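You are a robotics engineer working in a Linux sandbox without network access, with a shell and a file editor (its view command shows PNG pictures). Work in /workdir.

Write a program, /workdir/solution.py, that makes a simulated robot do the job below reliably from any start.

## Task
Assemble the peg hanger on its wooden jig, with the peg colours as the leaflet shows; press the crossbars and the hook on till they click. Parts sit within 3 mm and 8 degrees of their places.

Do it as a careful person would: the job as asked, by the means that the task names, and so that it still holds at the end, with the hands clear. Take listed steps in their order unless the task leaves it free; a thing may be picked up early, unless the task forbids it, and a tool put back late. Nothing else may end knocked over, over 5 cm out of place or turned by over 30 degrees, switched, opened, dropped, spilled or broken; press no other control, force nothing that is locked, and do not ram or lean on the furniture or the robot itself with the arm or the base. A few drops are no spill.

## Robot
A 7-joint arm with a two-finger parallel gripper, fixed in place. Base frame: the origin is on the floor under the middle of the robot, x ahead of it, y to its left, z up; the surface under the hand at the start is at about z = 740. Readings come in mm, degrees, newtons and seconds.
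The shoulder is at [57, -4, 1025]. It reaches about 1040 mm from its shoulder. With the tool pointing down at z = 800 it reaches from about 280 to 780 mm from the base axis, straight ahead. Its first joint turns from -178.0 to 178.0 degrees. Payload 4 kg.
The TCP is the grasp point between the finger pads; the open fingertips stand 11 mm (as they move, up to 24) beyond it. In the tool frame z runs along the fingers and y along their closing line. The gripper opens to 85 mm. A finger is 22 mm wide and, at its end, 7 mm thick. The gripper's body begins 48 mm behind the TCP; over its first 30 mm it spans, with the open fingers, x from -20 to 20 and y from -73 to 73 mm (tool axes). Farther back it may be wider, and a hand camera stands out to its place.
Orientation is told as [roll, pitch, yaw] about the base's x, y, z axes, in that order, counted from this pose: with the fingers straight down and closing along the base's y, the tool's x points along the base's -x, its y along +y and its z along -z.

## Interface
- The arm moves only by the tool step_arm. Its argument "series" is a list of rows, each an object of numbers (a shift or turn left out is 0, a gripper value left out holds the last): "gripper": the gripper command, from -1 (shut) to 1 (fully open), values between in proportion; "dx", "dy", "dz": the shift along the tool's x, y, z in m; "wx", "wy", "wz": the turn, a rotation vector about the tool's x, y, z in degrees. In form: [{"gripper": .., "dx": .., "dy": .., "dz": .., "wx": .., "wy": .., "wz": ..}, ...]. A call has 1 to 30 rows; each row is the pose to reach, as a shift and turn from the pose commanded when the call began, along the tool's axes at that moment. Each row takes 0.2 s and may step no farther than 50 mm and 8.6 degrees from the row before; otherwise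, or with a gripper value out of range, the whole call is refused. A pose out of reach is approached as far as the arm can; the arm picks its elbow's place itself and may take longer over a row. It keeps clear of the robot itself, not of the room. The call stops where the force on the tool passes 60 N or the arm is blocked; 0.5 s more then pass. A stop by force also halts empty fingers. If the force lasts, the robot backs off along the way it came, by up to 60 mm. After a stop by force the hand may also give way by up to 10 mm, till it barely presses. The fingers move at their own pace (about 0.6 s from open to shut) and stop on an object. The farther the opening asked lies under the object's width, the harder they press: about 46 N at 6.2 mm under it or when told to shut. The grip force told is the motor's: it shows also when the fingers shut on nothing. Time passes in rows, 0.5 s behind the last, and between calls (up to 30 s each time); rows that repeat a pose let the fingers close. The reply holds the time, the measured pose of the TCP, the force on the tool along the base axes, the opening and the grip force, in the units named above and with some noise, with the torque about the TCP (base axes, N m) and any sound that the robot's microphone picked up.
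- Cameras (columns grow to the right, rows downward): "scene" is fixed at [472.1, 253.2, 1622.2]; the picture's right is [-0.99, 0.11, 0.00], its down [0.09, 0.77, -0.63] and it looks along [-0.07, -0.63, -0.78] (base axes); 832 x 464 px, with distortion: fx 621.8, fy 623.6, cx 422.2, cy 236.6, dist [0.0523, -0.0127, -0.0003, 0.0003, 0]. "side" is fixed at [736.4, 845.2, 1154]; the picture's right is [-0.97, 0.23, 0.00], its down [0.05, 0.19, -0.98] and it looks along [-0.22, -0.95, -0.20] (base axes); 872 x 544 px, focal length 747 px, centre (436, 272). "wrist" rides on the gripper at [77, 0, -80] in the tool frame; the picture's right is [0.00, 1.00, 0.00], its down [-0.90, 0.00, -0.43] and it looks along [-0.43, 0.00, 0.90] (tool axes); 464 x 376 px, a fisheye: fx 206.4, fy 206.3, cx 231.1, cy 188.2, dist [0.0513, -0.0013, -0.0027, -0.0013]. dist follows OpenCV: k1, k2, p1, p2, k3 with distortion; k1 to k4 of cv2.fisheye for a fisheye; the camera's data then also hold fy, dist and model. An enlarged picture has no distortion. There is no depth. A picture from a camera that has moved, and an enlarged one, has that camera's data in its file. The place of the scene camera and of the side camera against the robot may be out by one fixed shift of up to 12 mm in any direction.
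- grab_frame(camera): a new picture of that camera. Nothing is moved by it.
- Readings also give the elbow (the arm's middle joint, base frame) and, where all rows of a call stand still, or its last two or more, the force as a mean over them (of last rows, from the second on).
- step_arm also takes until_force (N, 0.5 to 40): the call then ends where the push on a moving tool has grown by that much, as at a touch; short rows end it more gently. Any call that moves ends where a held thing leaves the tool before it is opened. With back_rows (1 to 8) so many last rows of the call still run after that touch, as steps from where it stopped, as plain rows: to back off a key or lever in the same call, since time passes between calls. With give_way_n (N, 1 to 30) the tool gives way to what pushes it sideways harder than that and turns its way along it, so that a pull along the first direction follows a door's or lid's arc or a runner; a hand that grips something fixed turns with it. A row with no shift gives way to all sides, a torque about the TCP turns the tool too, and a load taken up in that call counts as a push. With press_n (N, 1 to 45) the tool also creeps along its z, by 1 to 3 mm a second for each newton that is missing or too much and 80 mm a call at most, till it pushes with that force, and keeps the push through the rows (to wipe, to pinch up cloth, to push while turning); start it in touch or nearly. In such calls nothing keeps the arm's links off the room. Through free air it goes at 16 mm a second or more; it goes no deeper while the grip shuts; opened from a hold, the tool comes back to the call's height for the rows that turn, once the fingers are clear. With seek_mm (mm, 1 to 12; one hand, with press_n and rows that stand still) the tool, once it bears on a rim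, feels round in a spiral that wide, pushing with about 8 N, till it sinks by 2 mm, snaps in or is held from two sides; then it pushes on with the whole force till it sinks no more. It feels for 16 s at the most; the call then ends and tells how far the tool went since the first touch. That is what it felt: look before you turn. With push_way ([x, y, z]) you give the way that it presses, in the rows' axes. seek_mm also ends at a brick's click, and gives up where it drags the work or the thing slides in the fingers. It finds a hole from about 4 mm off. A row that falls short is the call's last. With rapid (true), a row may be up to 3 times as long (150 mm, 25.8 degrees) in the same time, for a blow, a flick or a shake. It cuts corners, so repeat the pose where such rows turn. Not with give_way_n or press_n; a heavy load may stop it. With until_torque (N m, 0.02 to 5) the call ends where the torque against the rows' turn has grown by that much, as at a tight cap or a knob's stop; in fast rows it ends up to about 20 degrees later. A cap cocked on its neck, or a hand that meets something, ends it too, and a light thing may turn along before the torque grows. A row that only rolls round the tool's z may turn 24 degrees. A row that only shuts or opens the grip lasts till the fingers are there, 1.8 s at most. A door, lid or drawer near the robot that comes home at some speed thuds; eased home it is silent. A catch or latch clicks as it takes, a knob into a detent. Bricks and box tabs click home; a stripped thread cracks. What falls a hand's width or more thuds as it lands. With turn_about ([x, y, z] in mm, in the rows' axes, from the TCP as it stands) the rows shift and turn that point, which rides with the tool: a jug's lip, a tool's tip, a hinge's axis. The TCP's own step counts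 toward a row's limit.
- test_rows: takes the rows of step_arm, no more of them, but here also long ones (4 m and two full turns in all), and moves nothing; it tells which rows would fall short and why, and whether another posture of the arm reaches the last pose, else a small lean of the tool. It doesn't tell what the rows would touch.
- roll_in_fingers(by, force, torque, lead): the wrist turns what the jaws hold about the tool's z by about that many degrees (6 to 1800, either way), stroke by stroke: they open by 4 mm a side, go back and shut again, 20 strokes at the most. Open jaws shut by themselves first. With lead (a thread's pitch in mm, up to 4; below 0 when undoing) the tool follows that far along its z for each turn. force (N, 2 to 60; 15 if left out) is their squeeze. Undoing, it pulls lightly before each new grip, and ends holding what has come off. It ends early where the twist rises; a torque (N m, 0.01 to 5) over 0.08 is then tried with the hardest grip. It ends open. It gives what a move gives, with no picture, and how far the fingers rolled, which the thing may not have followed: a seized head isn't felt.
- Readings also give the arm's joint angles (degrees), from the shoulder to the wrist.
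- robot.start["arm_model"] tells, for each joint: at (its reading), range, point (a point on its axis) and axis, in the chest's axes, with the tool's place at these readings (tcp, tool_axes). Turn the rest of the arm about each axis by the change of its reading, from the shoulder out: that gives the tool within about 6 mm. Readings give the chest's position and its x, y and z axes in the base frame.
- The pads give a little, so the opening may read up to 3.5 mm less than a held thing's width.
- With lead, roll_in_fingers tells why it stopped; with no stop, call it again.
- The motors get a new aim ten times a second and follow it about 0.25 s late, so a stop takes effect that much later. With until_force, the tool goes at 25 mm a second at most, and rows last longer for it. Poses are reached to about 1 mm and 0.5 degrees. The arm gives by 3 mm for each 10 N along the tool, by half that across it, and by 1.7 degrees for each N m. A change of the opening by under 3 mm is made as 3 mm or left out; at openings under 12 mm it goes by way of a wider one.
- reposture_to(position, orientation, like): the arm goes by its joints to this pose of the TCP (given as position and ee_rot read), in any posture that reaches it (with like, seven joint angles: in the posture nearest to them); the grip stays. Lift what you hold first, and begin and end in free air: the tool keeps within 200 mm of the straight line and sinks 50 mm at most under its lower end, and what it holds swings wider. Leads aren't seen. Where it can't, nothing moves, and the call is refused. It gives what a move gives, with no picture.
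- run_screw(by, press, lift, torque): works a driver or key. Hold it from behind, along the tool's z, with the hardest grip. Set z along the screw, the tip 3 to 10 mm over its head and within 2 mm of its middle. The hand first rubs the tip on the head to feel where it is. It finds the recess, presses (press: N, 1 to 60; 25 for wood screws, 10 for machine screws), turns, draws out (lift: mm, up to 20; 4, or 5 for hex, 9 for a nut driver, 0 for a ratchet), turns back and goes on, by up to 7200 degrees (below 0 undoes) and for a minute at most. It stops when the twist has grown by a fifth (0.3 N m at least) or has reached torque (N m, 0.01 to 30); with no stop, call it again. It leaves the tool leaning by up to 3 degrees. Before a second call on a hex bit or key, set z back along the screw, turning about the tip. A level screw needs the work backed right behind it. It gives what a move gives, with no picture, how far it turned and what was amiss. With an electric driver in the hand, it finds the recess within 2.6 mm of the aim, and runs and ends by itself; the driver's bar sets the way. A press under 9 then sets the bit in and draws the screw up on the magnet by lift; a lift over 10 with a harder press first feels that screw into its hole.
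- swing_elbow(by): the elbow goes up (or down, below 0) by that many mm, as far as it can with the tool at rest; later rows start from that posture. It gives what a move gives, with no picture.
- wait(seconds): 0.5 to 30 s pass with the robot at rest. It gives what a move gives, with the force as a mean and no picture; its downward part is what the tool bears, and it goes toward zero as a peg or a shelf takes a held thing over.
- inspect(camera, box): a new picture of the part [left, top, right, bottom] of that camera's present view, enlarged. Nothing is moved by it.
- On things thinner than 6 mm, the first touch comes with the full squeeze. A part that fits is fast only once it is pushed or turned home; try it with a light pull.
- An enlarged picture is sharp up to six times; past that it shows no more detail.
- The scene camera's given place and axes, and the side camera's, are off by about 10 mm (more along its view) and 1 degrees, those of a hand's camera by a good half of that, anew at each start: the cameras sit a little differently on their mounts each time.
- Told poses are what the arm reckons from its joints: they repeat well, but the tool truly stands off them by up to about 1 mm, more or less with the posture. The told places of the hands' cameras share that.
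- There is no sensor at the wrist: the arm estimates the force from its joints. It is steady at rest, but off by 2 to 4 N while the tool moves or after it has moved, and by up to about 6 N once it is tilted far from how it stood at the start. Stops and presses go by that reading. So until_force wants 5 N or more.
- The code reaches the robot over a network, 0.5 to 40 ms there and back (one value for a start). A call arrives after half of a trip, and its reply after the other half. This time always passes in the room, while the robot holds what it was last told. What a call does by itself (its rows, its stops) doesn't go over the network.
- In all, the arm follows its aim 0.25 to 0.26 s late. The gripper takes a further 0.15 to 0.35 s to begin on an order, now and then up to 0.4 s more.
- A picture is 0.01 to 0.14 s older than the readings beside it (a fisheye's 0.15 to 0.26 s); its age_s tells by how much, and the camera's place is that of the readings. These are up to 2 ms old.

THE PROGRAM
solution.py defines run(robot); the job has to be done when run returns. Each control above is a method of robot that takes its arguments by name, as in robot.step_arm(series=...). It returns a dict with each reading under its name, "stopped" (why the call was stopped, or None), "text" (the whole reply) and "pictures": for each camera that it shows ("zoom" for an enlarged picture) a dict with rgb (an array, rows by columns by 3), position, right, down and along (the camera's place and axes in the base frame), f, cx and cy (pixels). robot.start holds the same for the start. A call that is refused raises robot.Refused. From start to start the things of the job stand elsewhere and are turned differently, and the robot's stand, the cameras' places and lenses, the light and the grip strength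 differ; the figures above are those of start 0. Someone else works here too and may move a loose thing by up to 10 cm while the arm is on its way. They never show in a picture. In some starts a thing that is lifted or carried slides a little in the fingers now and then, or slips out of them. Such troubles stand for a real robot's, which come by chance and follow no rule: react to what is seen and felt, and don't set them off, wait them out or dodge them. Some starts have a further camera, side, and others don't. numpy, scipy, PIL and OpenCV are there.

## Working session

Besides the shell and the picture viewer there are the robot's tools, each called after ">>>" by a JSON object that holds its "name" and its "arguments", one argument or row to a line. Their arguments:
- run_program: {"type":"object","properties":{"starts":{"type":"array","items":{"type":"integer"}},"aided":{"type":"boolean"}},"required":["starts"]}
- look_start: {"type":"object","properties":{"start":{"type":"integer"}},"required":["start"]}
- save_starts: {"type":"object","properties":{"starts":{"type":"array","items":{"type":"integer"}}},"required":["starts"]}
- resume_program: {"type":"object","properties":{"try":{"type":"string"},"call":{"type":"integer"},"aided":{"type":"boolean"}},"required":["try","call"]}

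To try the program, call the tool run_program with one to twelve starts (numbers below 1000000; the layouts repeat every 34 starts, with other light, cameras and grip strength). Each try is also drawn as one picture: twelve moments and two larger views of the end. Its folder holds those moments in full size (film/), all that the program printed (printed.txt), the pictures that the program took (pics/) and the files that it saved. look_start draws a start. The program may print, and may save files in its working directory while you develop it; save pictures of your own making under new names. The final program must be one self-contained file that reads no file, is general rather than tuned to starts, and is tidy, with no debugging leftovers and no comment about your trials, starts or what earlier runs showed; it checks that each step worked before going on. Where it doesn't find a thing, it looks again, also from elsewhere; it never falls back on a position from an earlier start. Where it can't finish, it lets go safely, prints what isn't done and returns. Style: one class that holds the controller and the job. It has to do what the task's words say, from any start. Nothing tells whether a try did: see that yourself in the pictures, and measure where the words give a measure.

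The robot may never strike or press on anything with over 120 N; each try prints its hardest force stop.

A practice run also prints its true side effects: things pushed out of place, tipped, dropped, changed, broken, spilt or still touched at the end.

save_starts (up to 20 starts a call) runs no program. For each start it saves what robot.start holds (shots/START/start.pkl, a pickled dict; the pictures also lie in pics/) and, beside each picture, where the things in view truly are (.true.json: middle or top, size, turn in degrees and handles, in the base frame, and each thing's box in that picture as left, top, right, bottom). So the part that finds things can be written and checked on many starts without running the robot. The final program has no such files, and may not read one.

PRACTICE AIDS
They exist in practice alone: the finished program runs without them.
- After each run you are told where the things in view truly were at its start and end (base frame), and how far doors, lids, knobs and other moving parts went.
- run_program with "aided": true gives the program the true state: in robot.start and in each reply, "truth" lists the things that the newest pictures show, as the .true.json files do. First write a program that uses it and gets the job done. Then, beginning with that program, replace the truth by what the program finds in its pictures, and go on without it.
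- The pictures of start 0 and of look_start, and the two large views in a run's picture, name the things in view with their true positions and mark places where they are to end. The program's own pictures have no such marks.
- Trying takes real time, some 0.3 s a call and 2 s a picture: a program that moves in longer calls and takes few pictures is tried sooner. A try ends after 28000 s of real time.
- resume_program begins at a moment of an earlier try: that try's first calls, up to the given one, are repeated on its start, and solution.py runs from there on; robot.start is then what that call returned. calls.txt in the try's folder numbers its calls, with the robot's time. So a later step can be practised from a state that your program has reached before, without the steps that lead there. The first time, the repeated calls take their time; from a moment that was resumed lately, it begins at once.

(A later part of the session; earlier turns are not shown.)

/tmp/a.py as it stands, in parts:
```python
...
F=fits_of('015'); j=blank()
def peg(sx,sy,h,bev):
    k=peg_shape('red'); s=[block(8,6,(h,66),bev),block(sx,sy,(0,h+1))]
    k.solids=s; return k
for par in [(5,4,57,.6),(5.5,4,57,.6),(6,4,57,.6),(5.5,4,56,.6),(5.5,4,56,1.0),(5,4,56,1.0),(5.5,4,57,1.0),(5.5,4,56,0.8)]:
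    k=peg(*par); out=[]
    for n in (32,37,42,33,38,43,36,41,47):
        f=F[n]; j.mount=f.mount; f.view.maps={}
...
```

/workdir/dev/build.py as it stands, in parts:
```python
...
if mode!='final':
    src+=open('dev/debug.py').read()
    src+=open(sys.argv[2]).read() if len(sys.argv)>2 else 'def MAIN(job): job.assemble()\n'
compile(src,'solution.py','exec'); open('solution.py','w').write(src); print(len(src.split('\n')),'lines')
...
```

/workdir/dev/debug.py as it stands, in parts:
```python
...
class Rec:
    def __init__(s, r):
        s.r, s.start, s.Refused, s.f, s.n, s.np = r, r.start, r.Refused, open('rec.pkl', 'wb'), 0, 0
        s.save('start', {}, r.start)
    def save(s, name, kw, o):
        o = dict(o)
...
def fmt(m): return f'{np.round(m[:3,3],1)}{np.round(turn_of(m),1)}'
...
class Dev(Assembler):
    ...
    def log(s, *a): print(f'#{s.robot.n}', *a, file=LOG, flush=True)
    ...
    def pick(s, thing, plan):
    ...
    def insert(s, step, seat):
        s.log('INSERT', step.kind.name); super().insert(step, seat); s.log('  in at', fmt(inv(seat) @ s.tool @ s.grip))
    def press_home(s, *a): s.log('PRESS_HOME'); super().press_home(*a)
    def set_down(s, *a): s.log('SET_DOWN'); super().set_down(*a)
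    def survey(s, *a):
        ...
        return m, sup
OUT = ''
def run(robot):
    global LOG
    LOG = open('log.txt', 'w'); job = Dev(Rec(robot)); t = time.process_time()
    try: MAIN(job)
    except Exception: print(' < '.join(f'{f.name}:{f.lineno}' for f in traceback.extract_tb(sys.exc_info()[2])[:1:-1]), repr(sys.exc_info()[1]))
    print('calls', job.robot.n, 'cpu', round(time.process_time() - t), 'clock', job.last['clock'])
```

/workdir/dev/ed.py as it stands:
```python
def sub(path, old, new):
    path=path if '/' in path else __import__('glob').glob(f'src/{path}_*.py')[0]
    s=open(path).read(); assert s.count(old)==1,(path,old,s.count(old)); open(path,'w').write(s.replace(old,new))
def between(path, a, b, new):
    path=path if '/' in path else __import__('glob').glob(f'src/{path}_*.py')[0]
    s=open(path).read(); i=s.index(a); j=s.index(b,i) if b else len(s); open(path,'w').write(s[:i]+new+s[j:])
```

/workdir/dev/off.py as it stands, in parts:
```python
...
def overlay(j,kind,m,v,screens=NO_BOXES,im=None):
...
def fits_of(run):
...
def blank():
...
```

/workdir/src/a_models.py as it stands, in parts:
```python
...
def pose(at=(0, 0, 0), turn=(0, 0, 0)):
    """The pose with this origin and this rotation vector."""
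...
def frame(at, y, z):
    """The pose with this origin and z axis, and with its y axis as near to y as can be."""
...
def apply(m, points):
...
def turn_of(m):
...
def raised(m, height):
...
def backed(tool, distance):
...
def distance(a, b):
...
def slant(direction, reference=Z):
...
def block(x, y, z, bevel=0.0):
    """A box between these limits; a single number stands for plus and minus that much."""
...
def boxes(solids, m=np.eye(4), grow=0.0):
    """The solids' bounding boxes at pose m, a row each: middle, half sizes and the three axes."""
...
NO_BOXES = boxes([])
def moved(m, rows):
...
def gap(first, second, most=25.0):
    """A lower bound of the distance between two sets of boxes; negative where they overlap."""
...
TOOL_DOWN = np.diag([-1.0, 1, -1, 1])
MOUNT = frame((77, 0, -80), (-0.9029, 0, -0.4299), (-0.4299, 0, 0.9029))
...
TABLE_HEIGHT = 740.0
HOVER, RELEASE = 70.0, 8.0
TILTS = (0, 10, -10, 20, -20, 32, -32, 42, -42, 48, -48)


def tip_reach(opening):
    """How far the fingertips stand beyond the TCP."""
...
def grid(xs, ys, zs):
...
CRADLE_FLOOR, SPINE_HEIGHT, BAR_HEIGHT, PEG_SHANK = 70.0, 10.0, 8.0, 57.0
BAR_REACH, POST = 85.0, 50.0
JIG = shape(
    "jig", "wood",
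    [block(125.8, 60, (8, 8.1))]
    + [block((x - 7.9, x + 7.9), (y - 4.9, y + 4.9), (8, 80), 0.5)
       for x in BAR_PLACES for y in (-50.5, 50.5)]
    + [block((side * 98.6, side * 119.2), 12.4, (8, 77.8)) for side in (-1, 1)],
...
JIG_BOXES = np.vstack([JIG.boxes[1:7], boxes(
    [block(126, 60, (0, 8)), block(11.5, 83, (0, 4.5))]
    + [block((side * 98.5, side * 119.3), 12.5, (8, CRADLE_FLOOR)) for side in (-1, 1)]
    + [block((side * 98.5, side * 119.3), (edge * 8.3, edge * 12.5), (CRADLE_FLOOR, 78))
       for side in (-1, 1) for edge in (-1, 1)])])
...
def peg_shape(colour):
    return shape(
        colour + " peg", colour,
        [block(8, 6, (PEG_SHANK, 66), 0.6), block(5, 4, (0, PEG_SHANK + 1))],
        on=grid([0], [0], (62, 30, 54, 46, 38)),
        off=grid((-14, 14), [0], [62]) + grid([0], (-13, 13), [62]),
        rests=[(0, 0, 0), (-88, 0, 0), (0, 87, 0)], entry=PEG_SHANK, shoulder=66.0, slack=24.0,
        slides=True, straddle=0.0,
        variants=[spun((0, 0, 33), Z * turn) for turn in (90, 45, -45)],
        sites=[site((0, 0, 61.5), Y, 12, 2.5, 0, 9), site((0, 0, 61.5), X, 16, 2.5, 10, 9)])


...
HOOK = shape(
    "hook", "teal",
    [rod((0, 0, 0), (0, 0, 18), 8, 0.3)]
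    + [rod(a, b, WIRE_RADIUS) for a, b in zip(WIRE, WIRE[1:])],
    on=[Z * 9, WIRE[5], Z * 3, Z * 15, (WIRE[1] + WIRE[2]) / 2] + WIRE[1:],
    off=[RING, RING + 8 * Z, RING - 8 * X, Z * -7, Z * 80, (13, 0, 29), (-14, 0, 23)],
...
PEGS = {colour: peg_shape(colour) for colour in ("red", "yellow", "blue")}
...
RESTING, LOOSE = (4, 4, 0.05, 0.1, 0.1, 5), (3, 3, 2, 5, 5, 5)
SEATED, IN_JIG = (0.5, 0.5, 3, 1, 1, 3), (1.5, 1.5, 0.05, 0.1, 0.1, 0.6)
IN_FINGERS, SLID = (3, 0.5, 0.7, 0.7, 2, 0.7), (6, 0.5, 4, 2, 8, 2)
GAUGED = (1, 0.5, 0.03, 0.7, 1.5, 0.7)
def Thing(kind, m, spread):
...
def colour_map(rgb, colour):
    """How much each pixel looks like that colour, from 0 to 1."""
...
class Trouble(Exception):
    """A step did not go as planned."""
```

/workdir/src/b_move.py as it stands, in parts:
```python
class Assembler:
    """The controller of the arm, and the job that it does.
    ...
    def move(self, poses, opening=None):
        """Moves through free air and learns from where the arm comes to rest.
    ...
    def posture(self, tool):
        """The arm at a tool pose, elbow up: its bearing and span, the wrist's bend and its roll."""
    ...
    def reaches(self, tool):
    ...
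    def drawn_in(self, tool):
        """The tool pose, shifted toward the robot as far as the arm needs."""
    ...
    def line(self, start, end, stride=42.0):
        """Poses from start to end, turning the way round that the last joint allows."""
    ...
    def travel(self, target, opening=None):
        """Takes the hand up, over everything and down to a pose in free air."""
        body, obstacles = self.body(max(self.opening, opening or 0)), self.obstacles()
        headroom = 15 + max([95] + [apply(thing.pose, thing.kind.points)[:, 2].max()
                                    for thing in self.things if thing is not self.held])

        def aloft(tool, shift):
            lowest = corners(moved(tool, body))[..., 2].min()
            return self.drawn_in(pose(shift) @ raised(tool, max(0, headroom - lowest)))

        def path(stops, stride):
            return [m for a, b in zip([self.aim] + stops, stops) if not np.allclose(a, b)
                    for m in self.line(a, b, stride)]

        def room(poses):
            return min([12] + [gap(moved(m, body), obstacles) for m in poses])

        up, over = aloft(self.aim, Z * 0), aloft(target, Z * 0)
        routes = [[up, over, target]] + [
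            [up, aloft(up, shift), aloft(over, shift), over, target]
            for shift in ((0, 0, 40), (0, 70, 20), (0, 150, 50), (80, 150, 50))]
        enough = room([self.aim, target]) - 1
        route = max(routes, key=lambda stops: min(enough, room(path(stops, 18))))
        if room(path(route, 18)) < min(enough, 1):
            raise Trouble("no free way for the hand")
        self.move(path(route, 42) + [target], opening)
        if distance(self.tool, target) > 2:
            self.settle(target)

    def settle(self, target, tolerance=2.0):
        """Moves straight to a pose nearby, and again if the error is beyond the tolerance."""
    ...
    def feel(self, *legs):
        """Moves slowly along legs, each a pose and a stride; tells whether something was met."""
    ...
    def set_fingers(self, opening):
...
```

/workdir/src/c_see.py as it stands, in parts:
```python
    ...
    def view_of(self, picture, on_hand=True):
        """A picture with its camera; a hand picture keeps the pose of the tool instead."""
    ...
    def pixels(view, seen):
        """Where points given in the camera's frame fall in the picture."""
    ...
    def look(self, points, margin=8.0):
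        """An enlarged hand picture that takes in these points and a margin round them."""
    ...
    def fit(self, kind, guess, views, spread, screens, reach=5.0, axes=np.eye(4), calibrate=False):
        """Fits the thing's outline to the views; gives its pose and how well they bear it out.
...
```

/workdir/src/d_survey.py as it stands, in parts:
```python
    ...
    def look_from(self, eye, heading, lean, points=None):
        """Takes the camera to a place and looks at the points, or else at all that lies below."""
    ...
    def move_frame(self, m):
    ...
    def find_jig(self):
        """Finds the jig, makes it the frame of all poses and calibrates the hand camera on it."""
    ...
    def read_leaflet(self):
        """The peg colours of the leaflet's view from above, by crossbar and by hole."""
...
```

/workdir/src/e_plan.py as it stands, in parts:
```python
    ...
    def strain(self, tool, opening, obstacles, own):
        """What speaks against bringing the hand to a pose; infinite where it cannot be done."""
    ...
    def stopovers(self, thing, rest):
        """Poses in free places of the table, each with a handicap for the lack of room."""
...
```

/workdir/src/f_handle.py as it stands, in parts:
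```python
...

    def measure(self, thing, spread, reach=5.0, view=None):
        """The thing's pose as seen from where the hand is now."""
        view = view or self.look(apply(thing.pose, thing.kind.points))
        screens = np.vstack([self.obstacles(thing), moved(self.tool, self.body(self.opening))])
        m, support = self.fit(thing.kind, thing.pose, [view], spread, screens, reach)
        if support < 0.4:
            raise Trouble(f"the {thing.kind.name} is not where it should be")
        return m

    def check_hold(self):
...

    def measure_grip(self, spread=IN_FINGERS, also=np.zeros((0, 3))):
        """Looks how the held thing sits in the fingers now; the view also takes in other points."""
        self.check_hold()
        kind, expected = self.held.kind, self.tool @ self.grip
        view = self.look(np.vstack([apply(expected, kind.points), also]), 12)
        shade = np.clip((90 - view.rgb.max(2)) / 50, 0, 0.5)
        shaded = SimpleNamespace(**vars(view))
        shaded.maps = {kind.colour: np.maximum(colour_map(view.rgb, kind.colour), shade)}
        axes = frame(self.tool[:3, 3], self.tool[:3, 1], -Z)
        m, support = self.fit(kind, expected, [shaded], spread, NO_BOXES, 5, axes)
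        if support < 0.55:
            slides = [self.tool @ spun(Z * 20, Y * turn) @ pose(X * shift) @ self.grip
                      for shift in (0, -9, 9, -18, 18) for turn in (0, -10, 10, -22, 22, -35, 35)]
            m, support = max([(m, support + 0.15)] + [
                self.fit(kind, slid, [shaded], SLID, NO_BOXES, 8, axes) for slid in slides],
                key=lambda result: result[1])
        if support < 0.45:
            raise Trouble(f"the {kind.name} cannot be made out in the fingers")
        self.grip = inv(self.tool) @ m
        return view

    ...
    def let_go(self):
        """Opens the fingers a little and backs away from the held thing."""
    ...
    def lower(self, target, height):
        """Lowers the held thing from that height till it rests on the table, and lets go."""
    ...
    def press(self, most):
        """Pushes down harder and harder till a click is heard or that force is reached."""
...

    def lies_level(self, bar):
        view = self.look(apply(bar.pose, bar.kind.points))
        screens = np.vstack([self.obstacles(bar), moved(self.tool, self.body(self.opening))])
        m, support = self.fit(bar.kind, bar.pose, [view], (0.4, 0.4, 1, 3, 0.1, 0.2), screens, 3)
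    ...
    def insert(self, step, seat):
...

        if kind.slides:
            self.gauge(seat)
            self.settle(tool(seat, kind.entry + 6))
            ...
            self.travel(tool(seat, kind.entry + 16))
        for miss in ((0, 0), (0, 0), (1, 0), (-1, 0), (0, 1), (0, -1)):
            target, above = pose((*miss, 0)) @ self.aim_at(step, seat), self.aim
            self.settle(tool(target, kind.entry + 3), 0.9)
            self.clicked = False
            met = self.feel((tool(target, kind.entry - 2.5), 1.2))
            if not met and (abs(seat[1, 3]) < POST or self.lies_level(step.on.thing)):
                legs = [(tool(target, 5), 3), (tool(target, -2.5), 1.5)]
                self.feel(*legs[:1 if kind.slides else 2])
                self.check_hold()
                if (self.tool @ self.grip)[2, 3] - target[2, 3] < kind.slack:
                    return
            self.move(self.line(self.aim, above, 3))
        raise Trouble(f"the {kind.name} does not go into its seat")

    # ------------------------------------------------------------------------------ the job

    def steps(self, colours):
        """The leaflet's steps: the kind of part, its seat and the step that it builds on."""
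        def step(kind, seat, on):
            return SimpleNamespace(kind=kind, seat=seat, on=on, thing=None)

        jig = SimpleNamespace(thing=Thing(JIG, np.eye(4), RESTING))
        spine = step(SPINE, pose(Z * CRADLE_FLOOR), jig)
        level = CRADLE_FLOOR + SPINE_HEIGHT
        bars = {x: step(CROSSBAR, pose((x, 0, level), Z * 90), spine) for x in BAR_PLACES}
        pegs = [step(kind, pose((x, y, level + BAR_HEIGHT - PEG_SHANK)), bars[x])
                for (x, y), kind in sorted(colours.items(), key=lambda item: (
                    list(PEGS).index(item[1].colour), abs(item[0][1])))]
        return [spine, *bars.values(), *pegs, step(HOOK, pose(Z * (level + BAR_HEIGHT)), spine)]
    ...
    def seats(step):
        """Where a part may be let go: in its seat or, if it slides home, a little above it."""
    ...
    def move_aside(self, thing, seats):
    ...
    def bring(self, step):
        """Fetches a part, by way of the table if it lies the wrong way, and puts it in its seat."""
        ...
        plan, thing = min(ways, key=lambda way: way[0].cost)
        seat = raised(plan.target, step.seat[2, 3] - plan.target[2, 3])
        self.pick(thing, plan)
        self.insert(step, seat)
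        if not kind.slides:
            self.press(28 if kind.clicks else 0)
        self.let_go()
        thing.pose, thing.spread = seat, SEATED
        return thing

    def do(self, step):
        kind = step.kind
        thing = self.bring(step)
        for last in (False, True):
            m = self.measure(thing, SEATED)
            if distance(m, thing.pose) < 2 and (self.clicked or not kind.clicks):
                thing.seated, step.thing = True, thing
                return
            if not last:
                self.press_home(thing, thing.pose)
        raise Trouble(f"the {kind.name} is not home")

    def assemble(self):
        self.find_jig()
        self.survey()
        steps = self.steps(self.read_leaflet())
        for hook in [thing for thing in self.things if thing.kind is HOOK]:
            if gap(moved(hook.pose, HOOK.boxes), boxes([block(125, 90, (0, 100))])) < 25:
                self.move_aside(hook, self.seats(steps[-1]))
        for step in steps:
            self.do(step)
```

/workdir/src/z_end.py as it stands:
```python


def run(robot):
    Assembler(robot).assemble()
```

>>> {"name": "resume_program", "arguments": {
  "try": "015_start0",
  "call": 186
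}}

```text
start 0: the program ran to its end; ended at 307 s after 3 calls; force stops 0; side effects: none; picture: runs/016_start0/film.png
truly, at the start (base frame, mm): hanger spine middle [721.0, -228.0, 754.0], turned 172.0 degrees; red peg middle [202.0, -555.0, 779.0], turned -135.0 degrees; red peg middle [202.0, -498.0, 779.0], turned -135.0 degrees; red peg middle [173.0, -640.0, 779.0], turned -135.0 degrees; red peg middle [173.0, -583.0, 779.0], turned -135.0 degrees; yellow peg middle [117.0, -583.0, 779.0], turned -135.0 degrees; yellow peg middle [258.0, -555.0, 779.0], turned -135.0 degrees; yellow peg middle [173.0, -527.0, 779.0], turned -135.0 degrees; yellow peg middle [202.0, -612.0, 779.0], turned -135.0 degrees; blue peg middle [230.0, -583.0, 779.0], turned -135.0 degrees; blue peg middle [145.0, -555.0, 779.0], turned -135.0 degrees; blue peg middle [230.0, -527.0, 779.0], turned -135.0 degrees; blue peg middle [145.0, -612.0, 779.0], turned -135.0 degrees; white crossbar middle [339.0, -333.0, 744.0], turned -34.0 degrees; white crossbar middle [493.0, -238.0, 744.0], turned -155.0 degrees; white crossbar middle [598.0, -254.0, 744.0], turned -135.0 degrees
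truly, at the end (base frame, mm): hanger spine middle [396.0, -432.0, 824.0], turned 45.0 degrees; red peg middle [202.0, -555.0, 779.0], turned -135.0 degrees; red peg middle [497.0, -427.0, 805.0], turned 45.0 degrees; red peg middle [472.0, -402.0, 805.0], turned -134.0 degrees; red peg middle [426.0, -356.0, 805.0], turned -134.0 degrees; yellow peg middle [117.0, -583.0, 779.0], turned -135.0 degrees; yellow peg middle [258.0, -555.0, 779.0], turned -135.0 degrees; yellow peg middle [173.0, -527.0, 779.0], turned -135.0 degrees; yellow peg middle [202.0, -612.0, 779.0], turned -135.0 degrees; blue peg middle [230.0, -583.0, 779.0], turned -135.0 degrees; blue peg middle [145.0, -555.0, 779.0], turned -135.0 degrees; blue peg middle [230.0, -527.0, 779.0], turned -135.0 degrees; blue peg middle [145.0, -612.0, 779.0], turned -135.0 degrees; white crossbar middle [343.0, -485.0, 824.0], turned 46.0 degrees; white crossbar middle [396.0, -432.0, 824.0], turned -135.0 degrees; white crossbar middle [449.0, -379.0, 824.0], turned -135.0 degrees
[75 217.2 105.3] False
move:414 Trouble('the arm was stopped on its way (out of reach)')
calls 3 cpu 0 clock 307.2
```

```bash
cd /workdir && cat > /tmp/m.py <<'E'
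def MAIN(job):
    job.move_frame(pose((396,-432,0),Z*45)); job.fixtures['jig']=JIG_BOXES
    job.move(job.line(job.aim, raised(job.aim,80)))
    for name,eye,h,lean in (('a',(75,-110,235),90,-10),('b',(75,165,215),90,15)):
        if name=='a': continue
        tool = pose(turn=Z * h) @ TOOL_DOWN @ pose(turn=Y * lean)
        tool[:3, 3] = np.array(eye) - apply(tool, MOUNT[:3, 3])
        print(tool[:3,3], job.reaches(tool))
        job.move(job.line(job.aim,raised(tool,120))); job.move(job.line(job.aim,tool))
        v=job.look(grid((70,80),(28,38),(30,98))); cv2.imwrite(f'peg_{name}.png',v.rgb[:,:,::-1].astype(np.uint8))
        job.move(job.line(job.aim,raised(tool,120)))
    for cam in ('side',):
        v=job.view_of(job.robot.start['pictures'][cam],False) if cam in job.robot.start['pictures'] else job.view_of(job.robot.grab_frame(camera=cam)['pictures'][cam],False)
        c=job.pixels(v,apply(inv(v.camera),(75,-20,62)))
        r=job.robot.inspect(camera=cam,box=[int(c[0]-45),int(c[1]-30),int(c[0]+45),int(c[1]+30)])
        cv2.imwrite(f'peg_{cam}.png',r['pictures']['zoom']['rgb'][:,:,::-1])
E
python dev/build.py dev /tmp/m.py
```

```text
1348 lines
unknown names set()
unknown attrs set()
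```

>>> {"name": "resume_program", "arguments": {
  "try": "015_start0",
  "call": 186
}}

```text
start 0: the program ran to its end; ended at 308 s after 3 calls; force stops 0; side effects: none; picture: runs/017_start0/film.png
truly, at the start (base frame, mm): hanger spine middle [721.0, -228.0, 754.0], turned 172.0 degrees; red peg middle [202.0, -555.0, 779.0], turned -135.0 degrees; red peg middle [202.0, -498.0, 779.0], turned -135.0 degrees; red peg middle [173.0, -640.0, 779.0], turned -135.0 degrees; red peg middle [173.0, -583.0, 779.0], turned -135.0 degrees; yellow peg middle [117.0, -583.0, 779.0], turned -135.0 degrees; yellow peg middle [258.0, -555.0, 779.0], turned -135.0 degrees; yellow peg middle [173.0, -527.0, 779.0], turned -135.0 degrees; yellow peg middle [202.0, -612.0, 779.0], turned -135.0 degrees; blue peg middle [230.0, -583.0, 779.0], turned -135.0 degrees; blue peg middle [145.0, -555.0, 779.0], turned -135.0 degrees; blue peg middle [230.0, -527.0, 779.0], turned -135.0 degrees; blue peg middle [145.0, -612.0, 779.0], turned -135.0 degrees; white crossbar middle [339.0, -333.0, 744.0], turned -34.0 degrees; white crossbar middle [493.0, -238.0, 744.0], turned -155.0 degrees; white crossbar middle [598.0, -254.0, 744.0], turned -135.0 degrees
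truly, at the end (base frame, mm): hanger spine middle [396.0, -432.0, 824.0], turned 45.0 degrees; red peg middle [202.0, -555.0, 779.0], turned -135.0 degrees; red peg middle [497.0, -427.0, 805.0], turned 45.0 degrees; red peg middle [472.0, -402.0, 805.0], turned -134.0 degrees; red peg middle [426.0, -356.0, 805.0], turned -134.0 degrees; yellow peg middle [117.0, -583.0, 779.0], turned -135.0 degrees; yellow peg middle [258.0, -555.0, 779.0], turned -135.0 degrees; yellow peg middle [173.0, -527.0, 779.0], turned -135.0 degrees; yellow peg middle [202.0, -612.0, 779.0], turned -135.0 degrees; blue peg middle [230.0, -583.0, 779.0], turned -135.0 degrees; blue peg middle [145.0, -555.0, 779.0], turned -135.0 degrees; blue peg middle [230.0, -527.0, 779.0], turned -135.0 degrees; blue peg middle [145.0, -612.0, 779.0], turned -135.0 degrees; white crossbar middle [343.0, -485.0, 824.0], turned 46.0 degrees; white crossbar middle [396.0, -432.0, 824.0], turned -135.0 degrees; white crossbar middle [449.0, -379.0, 824.0], turned -135.0 degrees
[75 218.7 117.8] False
look:560 KeyError('wrist')
calls 3 cpu 0 clock 307.9
```

```bash
cd /workdir && python - <<'E'
exec(open('dev/ed.py').read())
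sub('dev/debug.py',"""        s.save('start', {}, r.start)
""","""        if 'wrist' not in r.start.get('pictures', {}): s.start = dict(r.start, pictures=r.grab_frame(camera='wrist')['pictures'])
        s.save('start', {}, s.start)
""")
E
python dev/build.py dev /tmp/m.py
```

```text
1349 lines
unknown names set()
unknown attrs set()
```

>>> {"name": "resume_program", "arguments": {
  "try": "015_start0",
  "call": 186
}}

```text
start 0: the program ran to its end; ended at 310 s after 8 calls; force stops 0; side effects: none; picture: runs/018_start0/film.png
truly, at the start (base frame, mm): hanger spine middle [721.0, -228.0, 754.0], turned 172.0 degrees; red peg middle [202.0, -555.0, 779.0], turned -135.0 degrees; red peg middle [202.0, -498.0, 779.0], turned -135.0 degrees; red peg middle [173.0, -640.0, 779.0], turned -135.0 degrees; red peg middle [173.0, -583.0, 779.0], turned -135.0 degrees; yellow peg middle [117.0, -583.0, 779.0], turned -135.0 degrees; yellow peg middle [258.0, -555.0, 779.0], turned -135.0 degrees; yellow peg middle [173.0, -527.0, 779.0], turned -135.0 degrees; yellow peg middle [202.0, -612.0, 779.0], turned -135.0 degrees; blue peg middle [230.0, -583.0, 779.0], turned -135.0 degrees; blue peg middle [145.0, -555.0, 779.0], turned -135.0 degrees; blue peg middle [230.0, -527.0, 779.0], turned -135.0 degrees; blue peg middle [145.0, -612.0, 779.0], turned -135.0 degrees; white crossbar middle [339.0, -333.0, 744.0], turned -34.0 degrees; white crossbar middle [493.0, -238.0, 744.0], turned -155.0 degrees; white crossbar middle [598.0, -254.0, 744.0], turned -135.0 degrees
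truly, at the end (base frame, mm): hanger spine middle [396.0, -432.0, 824.0], turned 45.0 degrees; red peg middle [202.0, -555.0, 779.0], turned -135.0 degrees; red peg middle [497.0, -427.0, 805.0], turned 45.0 degrees; red peg middle [472.0, -402.0, 805.0], turned -134.0 degrees; red peg middle [426.0, -356.0, 805.0], turned -134.0 degrees; yellow peg middle [117.0, -583.0, 779.0], turned -135.0 degrees; yellow peg middle [258.0, -555.0, 779.0], turned -135.0 degrees; yellow peg middle [173.0, -527.0, 779.0], turned -135.0 degrees; yellow peg middle [202.0, -612.0, 779.0], turned -135.0 degrees; blue peg middle [230.0, -583.0, 779.0], turned -135.0 degrees; blue peg middle [145.0, -555.0, 779.0], turned -135.0 degrees; blue peg middle [230.0, -527.0, 779.0], turned -135.0 degrees; blue peg middle [145.0, -612.0, 779.0], turned -135.0 degrees; white crossbar middle [343.0, -485.0, 824.0], turned 46.0 degrees; white crossbar middle [396.0, -432.0, 824.0], turned -135.0 degrees; white crossbar middle [449.0, -379.0, 824.0], turned -135.0 degrees
[75 218.7 117.8] False
calls 7 cpu 0 clock 309.4
```

```bash
cd /workdir && python dev/sheet.py 480 018 peg_b.png peg_side.png
```

```text
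(no output)
```

View /workdir/v/a.png

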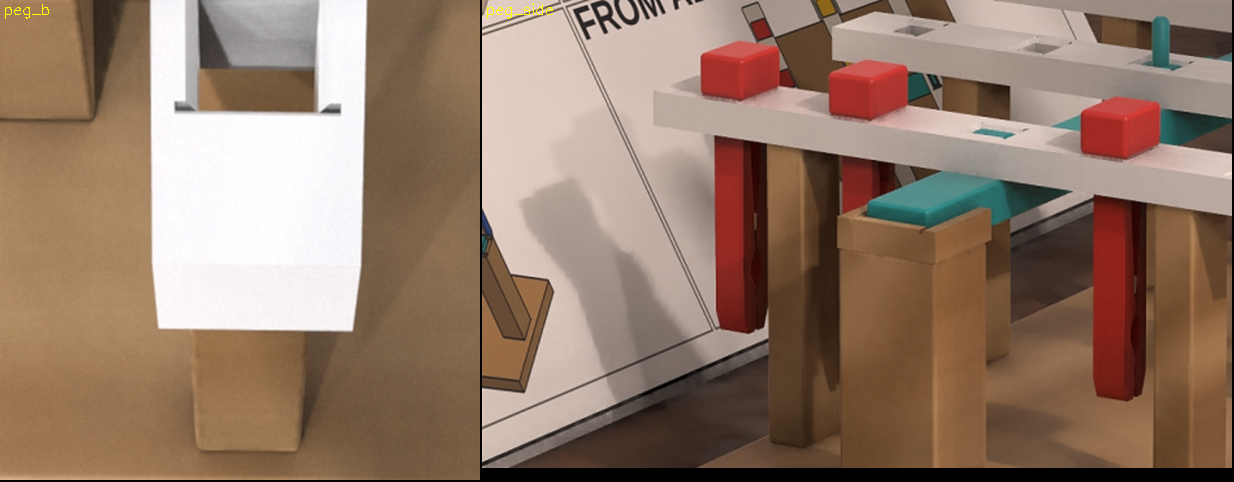

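```bash
cd /workdir && python - <<'E'
s=open('/tmp/a.py').read()
s=s.replace("def peg(sx,sy,h,bev):","def peg(sx,tx,h,bev):").replace("block(sx,sy,(0,h+1))]","block(sx,4,(6,h+1)),block(tx,4,(0,7))]")
s=s[:s.index('for par in')]+"for par in [(5,tx,h,b) for tx in (3,3.5,4) for h,b in ((57,.6),(57,1.0),(56.5,1.0),(56,1.2))]:"+s[s.index(':\n    k=peg(*par)')+1:]
open('/tmp/a.py','w').write(s)
E
python /tmp/a.py
```

```text
(5, 3, 57, 0.6) 0.97(0.5,-0.0,1.4) 0.89(0.3,-0.0,0.8) 0.92(0.3,-0.0,1.5) 0.85(-0.1,0.1,0.1) 0.43(0.1,0.3,-0.0) 0.87(0.5,0.1,-0.3) 0.96(-0.3,0.3,0.4) 0.63(-0.2,0.7,0.3) 0.98(-0.6,-1.3,0.4)
(5, 3, 57, 1.0) 0.96(0.2,-0.0,1.3) 0.89(0.1,-0.0,0.8) 0.91(0.1,-0.0,1.4) 0.80(-0.3,0.2,0.5) 0.42(0.2,0.2,-0.3) 0.73(0.2,0.3,0.1) 0.93(-0.2,-0.1,0.5) 0.64(-0.2,0.1,0.3) 0.98(-0.5,-1.9,0.5)
(5, 3, 56.5, 1.0) 0.97(0.3,-0.0,1.4) 0.90(0.2,-0.0,1.0) 0.95(0.2,-0.0,1.5) 0.82(-0.3,0.2,0.6) 0.45(0.1,0.2,-0.1) 0.80(0.3,0.1,0.0) 0.96(-0.1,-0.3,0.4) 0.63(-0.1,0.1,0.3) 0.98(-0.4,-1.9,0.5)
(5, 3, 56, 1.2) 0.96(0.2,-0.0,1.4) 0.90(-0.0,-0.0,0.8) 0.93(0.1,-0.0,1.6) 0.82(-0.4,0.2,0.7) 0.46(-0.0,0.3,0.1) 0.78(0.2,0.1,0.2) 0.94(-0.2,-0.3,0.5) 0.63(-0.2,-0.0,0.3) 0.98(-0.5,-2.0,0.6)
(5, 3.5, 57, 0.6) 0.97(0.5,-0.0,1.4) 0.89(0.3,-0.0,0.8) 0.92(0.3,-0.0,1.5) 0.85(-0.3,0.1,-0.4) 0.48(-0.2,0.2,-0.5) 0.86(0.3,0.2,-0.8) 0.95(-0.3,0.2,0.3) 0.49(-0.2,0.7,0.3) 0.98(-0.6,-1.7,-0.0)
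(5, 3.5, 57, 1.0) 0.96(0.2,-0.0,1.3) 0.89(0.1,-0.0,0.8) 0.91(0.1,-0.0,1.4) 0.80(-0.6,0.2,0.1) 0.44(0.0,0.2,-0.8) 0.77(0.1,0.2,-0.4) 0.94(-0.2,-0.3,0.4) 0.50(-0.1,0.1,0.3) 0.98(-0.5,-2.2,0.1)
(5, 3.5, 56.5, 1.0) 0.97(0.3,-0.0,1.4) 0.90(0.2,-0.0,1.0) 0.95(0.2,-0.0,1.5) 0.85(-0.5,0.1,-0.0) 0.44(-0.1,0.2,-0.5) 0.84(0.1,0.1,-0.5) 0.94(-0.2,-0.3,0.3) 0.49(-0.1,0.1,0.3) 0.98(-0.5,-2.3,0.0)
(5, 3.5, 56, 1.2) 0.96(0.2,-0.0,1.4) 0.90(-0.0,-0.0,0.8) 0.93(0.1,-0.0,1.6) 0.82(-0.6,0.0,0.1) 0.44(-0.2,0.3,-0.4) 0.82(0.0,0.1,-0.3) 0.94(-0.1,-0.5,0.4) 0.49(-0.2,-0.0,0.3) 0.98(-0.5,-2.4,0.1)
(5, 4, 57, 0.6) 0.97(0.5,-0.0,1.4) 0.89(0.3,-0.0,0.8) 0.92(0.3,-0.0,1.5) 0.86(-0.5,0.1,-0.9) 0.50(-0.4,0.2,-0.9) 0.86(0.0,0.2,-1.3) 0.94(-0.4,-0.1,-0.3) 0.63(-0.2,0.7,0.3) 0.98(-0.7,-2.0,-0.5)
(5, 4, 57, 1.0) 0.96(0.2,-0.0,1.3) 0.89(0.1,-0.0,0.8) 0.91(0.1,-0.0,1.4) 0.79(-0.9,0.3,-0.4) 0.44(-0.3,0.3,-1.2) 0.77(-0.1,0.2,-0.9) 0.94(-0.3,-0.6,-0.2) 0.64(-0.1,0.1,0.3) 0.98(-0.6,-2.6,-0.5)
(5, 4, 56.5, 1.0) 0.97(0.3,-0.0,1.4) 0.90(0.2,-0.0,1.0) 0.95(0.2,-0.0,1.5) 0.84(-0.7,-0.0,-0.6) 0.46(-0.4,0.1,-1.0) 0.84(-0.0,0.0,-1.1) 0.92(-0.3,-0.6,-0.2) 0.63(-0.1,0.1,0.3) 0.98(-0.6,-2.7,-0.5)
(5, 4, 56, 1.2) 0.96(0.2,-0.0,1.4) 0.90(-0.0,-0.0,0.8) 0.93(0.1,-0.0,1.6) 0.80(-0.9,0.1,-0.3) 0.43(-0.5,0.2,-0.8) 0.84(-0.2,0.1,-0.8) 0.92(-0.3,-0.8,-0.2) 0.63(-0.2,-0.0,0.3) 0.98(-0.6,-2.8,-0.4)
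```

```bash
cd /workdir && python - <<'E'
exec(open('dev/ed.py').read())
sub('a','''        [block(8, 6, (PEG_SHANK, 66), 0.6), block(5, 4, (0, PEG_SHANK + 1))],
''','''        [block(8, 6, (PEG_SHANK, 66), 0.7), block(5.2, 4, (6, PEG_SHANK + 1)), block(3.1, 4, (0, 7))],
''')
E
cat > /tmp/a.py <<'E'
exec(open('dev/off.py').read())
F=fits_of('015'); j=blank(); k=PEGS['red']; ims=[]
for name,fn in (('A',lambda r:0.7-r.min(2)/280),('B',lambda r:np.interp(r.min(2),(35,70,130,220),(0.6,0.3,0.3,0))),('C',lambda r:np.interp(r.min(2),(30,65,140,200),(0.65,0.3,0.3,0)))):
  out=[]
  for n in (33,38,43):
    f=F[n]; j.mount=f.mount
    f.view.maps={'red':np.maximum(colour_map(f.view.rgb,'red'),fn(f.view.rgb)).astype(np.float32)}
    m,s=j.fit(k,f.guess,[f.view],f.spread,f.screens,f.reach,f.axes)
    d=inv(f.view.tool)@m; g=inv(f.view.tool)@f.guess; dm=apply(d,k.middle)-apply(g,k.middle)
    out.append(f'{s:.2f}({dm[0]:.1f},{dm[2]:.1f},{turn_of(d@inv(g))[1]:.1f})')
    if n==38: ims.append(cv2.resize(overlay(j,k,m,f.view)[60:360,160:300],None,fx=2.5,fy=2.5))
  print(name,*out)
cv2.imwrite('v/a.png',np.hstack(ims)); r=F[38].view.rgb; print([tuple(r[y,230].astype(int)) for y in (78,82,86,90,100,325,330,335,340)])
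E
python /tmp/a.py
```

```text
A 0.83(-0.2,0.1,0.1) 0.46(0.1,0.2,-0.2) 0.85(0.5,0.1,-0.4)
B 0.84(-0.2,0.1,0.2) 0.65(0.1,0.1,-0.1) 0.91(0.5,0.1,-0.4)
C 0.91(-0.2,0.2,0.2) 0.85(-0.0,0.2,0.0) 0.86(0.4,0.2,-0.3)
[(np.int64(249), np.int64(251), np.int64(252)), (np.int64(251), np.int64(244), np.int64(245)), (np.int64(154), np.int64(106), np.int64(102)), (np.int64(147), np.int64(93), np.int64(88)), (np.int64(146), np.int64(83), np.int64(76)), (np.int64(71), np.int64(47), np.int64(50)), (np.int64(74), np.int64(46), np.int64(48)), (np.int64(129), np.int64(97), np.int64(87)), (np.int64(127), np.int64(93), np.int64(76))]
```

View /workdir/v/a.png

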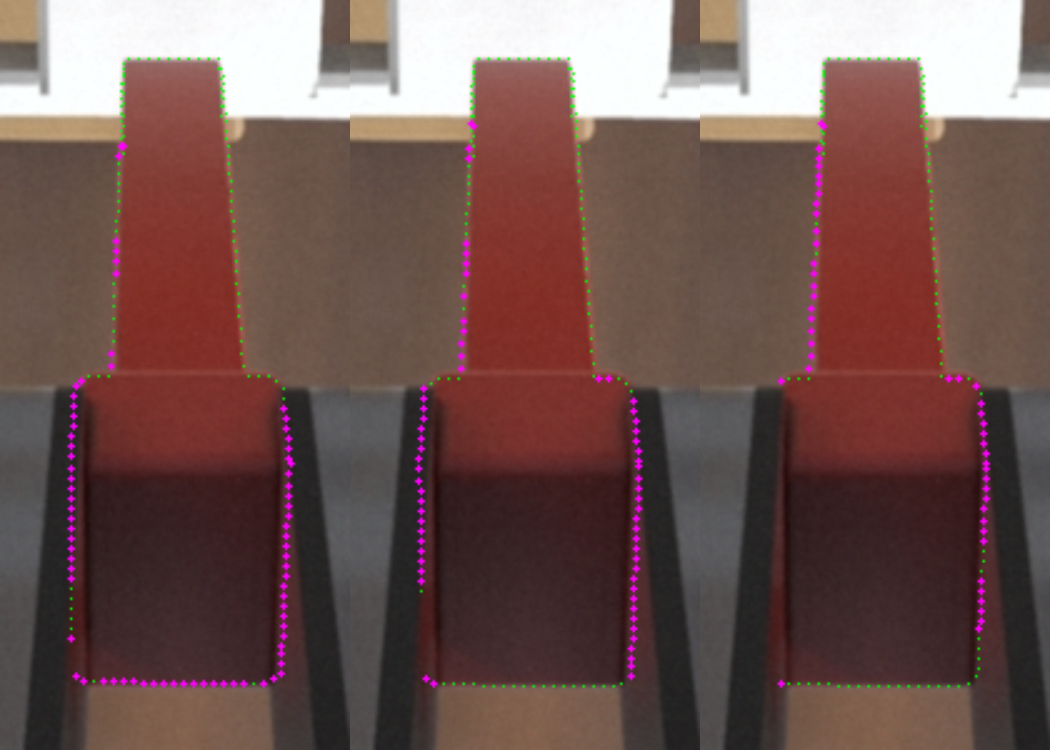

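```bash
cd /workdir && python - <<'E'
exec(open('dev/ed.py').read())
between('f','    def measure_grip(','        axes = frame(self.tool','''    def measure_grip(self, spread=IN_FINGERS, also=np.zeros((0, 3))):
        """Looks how the held thing sits in the fingers now; the view also takes in other points."""
        self.check_hold()
        kind, expected = self.held.kind, self.tool @ self.grip
        view = self.look(np.vstack([apply(expected, kind.points), also]), 12)
        view.opening -= 2
        if kind.slides:  # A held peg's head is in deep shade and its tip is pale with gloss.
            darkness = np.interp(view.rgb.min(2), (30, 65, 140, 200), (0.65, 0.3, 0.3, 0))
            view.maps[kind.colour] = np.maximum(colour_map(view.rgb, kind.colour), darkness)
''')
s=open('src/f_handle.py').read().replace('[shaded]','[view]'); open('src/f_handle.py','w').write(s)
between('f','    def press_home(','    def lies_level(','''    def press_home(self, kind, seat):
        """Presses a thing home with the fingertips, one on each side of its middle."""
        place = seat @ pose(Z * kind.shoulder)
        tools = [backed(frame(place[:3, 3], side * place[:3, 1], -Z), tip_reach(kind.straddle))
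                 for side in (1, -1)]
        tool = min(tools, key=lambda m: abs(self.posture(m).roll))
        self.travel(backed(tool, HOVER), kind.straddle)
        self.settle(backed(tool, HOVER - 5), 1.2)
        self.feel((backed(tool, 15), 5), (backed(tool, -3 * kind.clicks), 2))
        if kind.clicks:
            self.press(48)
        self.move(self.line(self.aim, backed(tool, HOVER), 20))

    def gauge(self, seat):
        """Touches the crossbar with the held peg, over a post, to learn how low its tip hangs.

        Gives a view of the tip and of the crossbar's end.
        """
        side = np.sign(seat[1, 3])
        spot = raised(pose(Y * (side * POST - seat[1, 3])) @ seat, PEG_SHANK)
        self.travel(raised(spot, 16) @ inv(self.grip))
        self.measure_grip()
        self.settle(raised(spot, 9) @ inv(self.grip))
        if not self.feel((raised(spot, -12) @ inv(self.grip), 1.5)):
            raise Trouble("the peg does not touch the crossbar")
        peg = self.tool @ self.grip
        ray = peg[:3, 3] - (self.tool @ self.mount)[:3, 3]
        self.grip = inv(self.tool) @ pose(ray * (spot[2, 3] - peg[2, 3]) / ray[2]) @ peg
        self.move(self.line(self.aim, raised(spot, 5) @ inv(self.grip), 8))
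        return self.measure_grip(GAUGED, [spot[:3, 3] + Y * side * (BAR_REACH - POST)])

    def aim_at(self, step, seat):
        """Measures the held thing and what it is to go on; gives the seat as it really stands."""
        base, view = step.on.thing, None
        if step.kind.slides:
            view = self.gauge(seat)
        else:
            self.travel(raised(seat, step.kind.entry + 16) @ inv(self.grip))
            self.measure_grip()
        return self.measure(base, IN_JIG, 3, view) @ inv(base.pose) @ seat

''')
between('f','        if kind.slides:\n            self.gauge(seat)','    # ------------------------------------------------------------------------------ the job','''        for miss in ((0, 0), (0, 0), (1, 0), (-1, 0), (0, 1), (0, -1)):
            target = pose((*miss, 0)) @ self.aim_at(step, seat)
            self.settle(tool(target, kind.entry + 4), 1.0)
            self.clicked = False
            met = self.feel((tool(target, kind.entry - 2.5), 1.2))
            if not met and (abs(seat[1, 3]) < POST or self.lies_level(step.on.thing)):
                self.feel((tool(target, 5), 3), (tool(target, 2 if kind.slides else -2.5), 1.5))
                self.check_hold()
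                if (self.tool @ self.grip)[2, 3] - target[2, 3] < kind.slack:
                    return target
            self.move(self.line(self.aim, tool(target, kind.entry + 16), 3))
        raise Trouble(f"the {kind.name} does not go into its seat")

    def put_away(self):
        """Lays the held thing down in a free place, without relying on how it is held."""
        thing, obstacles = self.held, self.obstacles()

        def cost(option):
            tool = option[0] @ inv(self.grip)
            return (min(self.strain(tool, self.opening + RELEASE, obstacles, NO_BOXES), 200)
                    + 4 * slant(tool[:3, 2], -Z) + 1000 * (not self.reaches(tool)) + option[1])

        target = min((option for rest in thing.kind.rests
                      for option in self.stopovers(thing, rest)), key=cost)[0]
        self.travel(raised(target, 50) @ inv(self.grip))
        self.lower(target, 5)

''')
between('f','        seat = raised(plan.target, step.seat',None,'''        seat = raised(plan.target, step.seat[2, 3] - plan.target[2, 3])
        self.pick(thing, plan)
        step.place = self.insert(step, seat)
        if not kind.slides:
            self.press(28 if kind.clicks else 0)
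        self.let_go()
        thing.pose, thing.seated, step.thing = seat, True, thing

    def do(self, step):
        """Carries out a step and makes sure that its part is home."""
        kind, self.clicked = step.kind, False
        if step.thing is None:
            self.bring(step)
        else:
            self.press_home(kind, step.place)
        for last in (False, True):
            m = self.measure(step.thing, SEATED, guess=step.place)
            step.done = distance(m, step.place) < 2.5 and (self.clicked or not kind.clicks)
            if step.done:
                return
            if not last:
                self.press_home(kind, step.place)
        raise Trouble(f"the {kind.name} is not home")

    def review(self, steps):
        """Looks at the hanger from several sides and strikes out what is not in its seat."""
        placed = [step for step in steps if step.thing]
        if not placed:
            return
        points = np.vstack([apply(step.thing.pose, step.kind.points) for step in placed])
        views = [self.look_from(eye, heading, lean, points) for eye, heading, lean in (
            ((-70, 30, 345), 0, 15), ((0, 20, 345), 90, 20), ((70, 30, 345), 180, 15))]
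        for step in placed:
            thing = step.thing
            m, support = self.fit(step.kind, thing.pose, views, LOOSE, self.obstacles(thing), 3)
            off = norm(apply(m, step.kind.middle) - apply(thing.pose, step.kind.middle))
            if support < 0.3 or off > 2.8 or norm(turn_of(inv(m) @ thing.pose)) > 7:
                print(f"a {step.kind.name} is out of its seat")
                thing.seated, step.thing, step.done = False, None, False

    def free_hand(self):
        """Gets the hand out of touch, and empty."""
        self.move(self.line(self.aim, self.drawn_in(raised(self.tool, 60)), 10))
        if self.held and self.opening > 1.8:
            self.put_away()
        self.held = None

    def work(self, steps):
        """Does what is still to do; the hook is first moved if the hanger would cover it."""
        hanger = boxes([block(125, 90, (0, 100))])
        for hook in [thing for thing in self.things if thing.kind is HOOK and not thing.seated]:
            if not steps[0].thing and steps[-1].tries < 2 \\
                    and gap(moved(hook.pose, HOOK.boxes), hanger) < 25:
                steps[-1].tries += 1
                self.move_aside(hook, self.seats(steps[-1]))
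        for step in steps:
            if step.on.done and not step.done and step.tries < TRIES:
                step.tries += 1
                self.do(step)

    def assemble(self):
        self.find_jig()
        self.survey()
        steps = self.steps(self.read_leaflet())
        for setbacks in range(SETBACKS):
            try:
                if setbacks:
                    self.free_hand()
                    self.review(steps)
                    self.survey()
                self.work(steps)
                self.review(steps)
            except (Trouble, self.robot.Refused) as trouble:
                print(trouble)
                continue
            if all(step.done or step.tries >= TRIES or not step.on.done for step in steps):
                break
        return [step.kind.name for step in steps if not step.done]

    def run(self):
        try:
            left = self.assemble()
        except (Trouble, self.robot.Refused) as trouble:
            left = [f"the whole hanger ({trouble})"]
        if not left:
            print("The hanger is assembled.")
            return
        print("Not done:", ", ".join(left))
        try:
            self.free_hand()
        except (Trouble, self.robot.Refused) as trouble:
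            print(trouble)
            self.set_fingers(self.opening + RELEASE)
''')
sub('f','''    def measure(self, thing, spread, reach=5.0, view=None):
        """The thing's pose as seen from where the hand is now."""
        view = view or self.look(apply(thing.pose, thing.kind.points))
''','''    def measure(self, thing, spread, reach=5.0, view=None, guess=None):
        """The thing's pose as seen from where the hand is now."""
        guess = thing.pose if guess is None else guess
        view = view or self.look(apply(guess, thing.kind.points))
''')
sub('f','self.fit(thing.kind, thing.pose, [view], spread, screens, reach)','self.fit(thing.kind, guess, [view], spread, screens, reach)')
sub('f','''            return SimpleNamespace(kind=kind, seat=seat, on=on, thing=None)

        jig = SimpleNamespace(thing=Thing(JIG, np.eye(4), RESTING))
''','''            return SimpleNamespace(kind=kind, seat=seat, on=on, thing=None, done=False, tries=0)

        jig = SimpleNamespace(thing=Thing(JIG, np.eye(4), RESTING), done=True)
''')
sub('a','''HOVER, RELEASE = 70.0, 8.0
''','''HOVER, RELEASE = 70.0, 8.0
TRIES, SETBACKS = 6, 24
''')
sub('b','''        up, over = aloft(self.aim, Z * 0), aloft(target, Z * 0)
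''','''        if distance(self.aim, target) < 3 and norm(turn_of(inv(self.aim) @ target)) < 3:
            return self.move([target], opening)
        up, over = aloft(self.aim, Z * 0), aloft(target, Z * 0)
''')
open('src/z_end.py','w').write('\n\ndef run(robot):\n    Assembler(robot).run()\n')
sub('dev/build.py','job.assemble()','job.run()')
sub('dev/debug.py',"super().insert(step, seat); s.log('  in at', fmt(inv(seat) @ s.tool @ s.grip))","t = super().insert(step, seat); s.log('  in at', fmt(inv(t) @ s.tool @ s.grip)); return t")
sub('dev/debug.py',"OUT = ''\n","""OUT = ''
_print = print
def print(*a, **k):
    _print(*a, **k)
    if not k: _print('PRINT', *a, file=LOG, flush=True)
""")
sub('dev/debug.py',"    def set_down(","    def review(s, *a): s.log('REVIEW'); super().review(*a)\n    def set_down(")
E
sed -i 's/np.maximum(colour_map(view.rgb, kind.colour), darkness)/np.float32(np.maximum(self.coloured(view, kind.colour), darkness))/' src/f_handle.py; python dev/build.py dev
```

```text
1421 lines
unknown names set()
unknown attrs set()
```

>>> {"name": "run_program", "arguments": {
  "starts": [0]
}}

```text
start 0: the program ran to its end; ended at 2388 s after 1571 calls; force stops 0; side effects: none; picture: runs/019_start0/film.png
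truly, at the start (base frame, mm): hanger spine middle [721.0, -228.0, 754.0], turned 172.0 degrees; red peg middle [202.0, -555.0, 779.0], turned -135.0 degrees; red peg middle [202.0, -498.0, 779.0], turned -135.0 degrees; red peg middle [173.0, -640.0, 779.0], turned -135.0 degrees; red peg middle [173.0, -583.0, 779.0], turned -135.0 degrees; yellow peg middle [117.0, -583.0, 779.0], turned -135.0 degrees; yellow peg middle [258.0, -555.0, 779.0], turned -135.0 degrees; yellow peg middle [173.0, -527.0, 779.0], turned -135.0 degrees; yellow peg middle [202.0, -612.0, 779.0], turned -135.0 degrees; blue peg middle [230.0, -583.0, 779.0], turned -135.0 degrees; blue peg middle [145.0, -555.0, 779.0], turned -135.0 degrees; blue peg middle [230.0, -527.0, 779.0], turned -135.0 degrees; blue peg middle [145.0, -612.0, 779.0], turned -135.0 degrees; white crossbar middle [339.0, -333.0, 744.0], turned -34.0 degrees; white crossbar middle [493.0, -238.0, 744.0], turned -155.0 degrees; white crossbar middle [598.0, -254.0, 744.0], turned -135.0 degrees
truly, at the end (base frame, mm): hanger spine middle [396.0, -431.0, 824.0], turned 45.0 degrees; red peg middle [498.0, -426.0, 805.0], turned 45.0 degrees; red peg middle [401.0, -330.0, 805.0], turned -135.0 degrees; red peg middle [473.0, -402.0, 805.0], turned -135.0 degrees; red peg middle [426.0, -355.0, 805.0], turned -135.0 degrees; yellow peg middle [445.0, -479.0, 805.0], turned 45.0 degrees; yellow peg middle [372.0, -408.0, 805.0], turned -134.0 degrees; yellow peg middle [247.0, -491.0, 745.0], turned 20.0 degrees; yellow peg middle [420.0, -454.0, 805.0], turned -135.0 degrees; blue peg middle [230.0, -583.0, 779.0], turned -135.0 degrees; blue peg middle [145.0, -555.0, 779.0], turned -135.0 degrees; blue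 peg middle [230.0, -527.0, 779.0], turned -135.0 degrees; blue peg middle [145.0, -612.0, 779.0], turned -135.0 degrees; white crossbar middle [343.0, -484.0, 824.0], turned 45.0 degrees; white crossbar middle [396.0, -431.0, 824.0], turned -135.0 degrees; white crossbar middle [449.0, -378.0, 824.0], turned -135.0 degrees
arm was stopped on its way (stopped in row 3: the arm was blocked (hand on something outside); the commanded pose is now the measured one)
there is no way to take the yellow peg
the arm was stopped on its way (stopped in row 3: the arm was blocked (hand on something outside); the commanded pose is now the measured one)
the arm was stopped on its way (stopped in row 3: the arm was blocked (hand on something outside); the commanded pose is now the measured one)
there is no way to take the yellow peg
the arm was stopped on its way (stopped in row 3: the arm was blocked (hand on something outside); the commanded pose is now the measured one)
the arm was stopped on its way (stopped in row 3: the arm was blocked (hand on something outside); the commanded pose is now the measured one)
the arm was stopped on its way (stopped in row 3: the arm was blocked (hand on something outside); the commanded pose is now the measured one)
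the arm was stopped on its way (stopped in row 3: the arm was blocked (hand on something outside); the commanded pose is now the measured one)
the arm was stopped on its way (stopped in row 3: the arm was blocked (hand on something outside); the commanded pose is now the measured one)
the arm was stopped on its way (stopped in row 3: the arm was blocked (hand on something outside); the commanded pose is now the measured one)
the arm was stopped on its way (stopped in row 3: the arm was blocked (hand on something outside); the commanded pose is now the measured one)
the arm was stopped on its way (stopped in row 3: the arm was blocked (hand on something outside); the commanded pose is now the measured one)
the arm was stopped on its way (stopped in row 3: the arm was blocked (hand on something outside); the commanded pose is now the measured one)
the arm was stopped on its way (stopped in row 3: the arm was blocked (hand on something outside); the commanded pose is now the measured one)
the arm was stopped on its way (stopped in row 3: the arm was blocked (hand on something outside); the commanded pose is now the measured one)
the arm was stopped on its way (stopped in row 3: the arm was blocked (hand on something outside); the commanded pose is now the measured one)
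there is no way to take the yellow peg
the arm was stopped on its way (stopped in row 3: the arm was blocked (hand on something outside); the commanded pose is now the measured one)
Not done: yellow peg, blue peg, blue peg, blue peg, blue peg, hook
calls 1571 cpu 207 clock 2388.3
```

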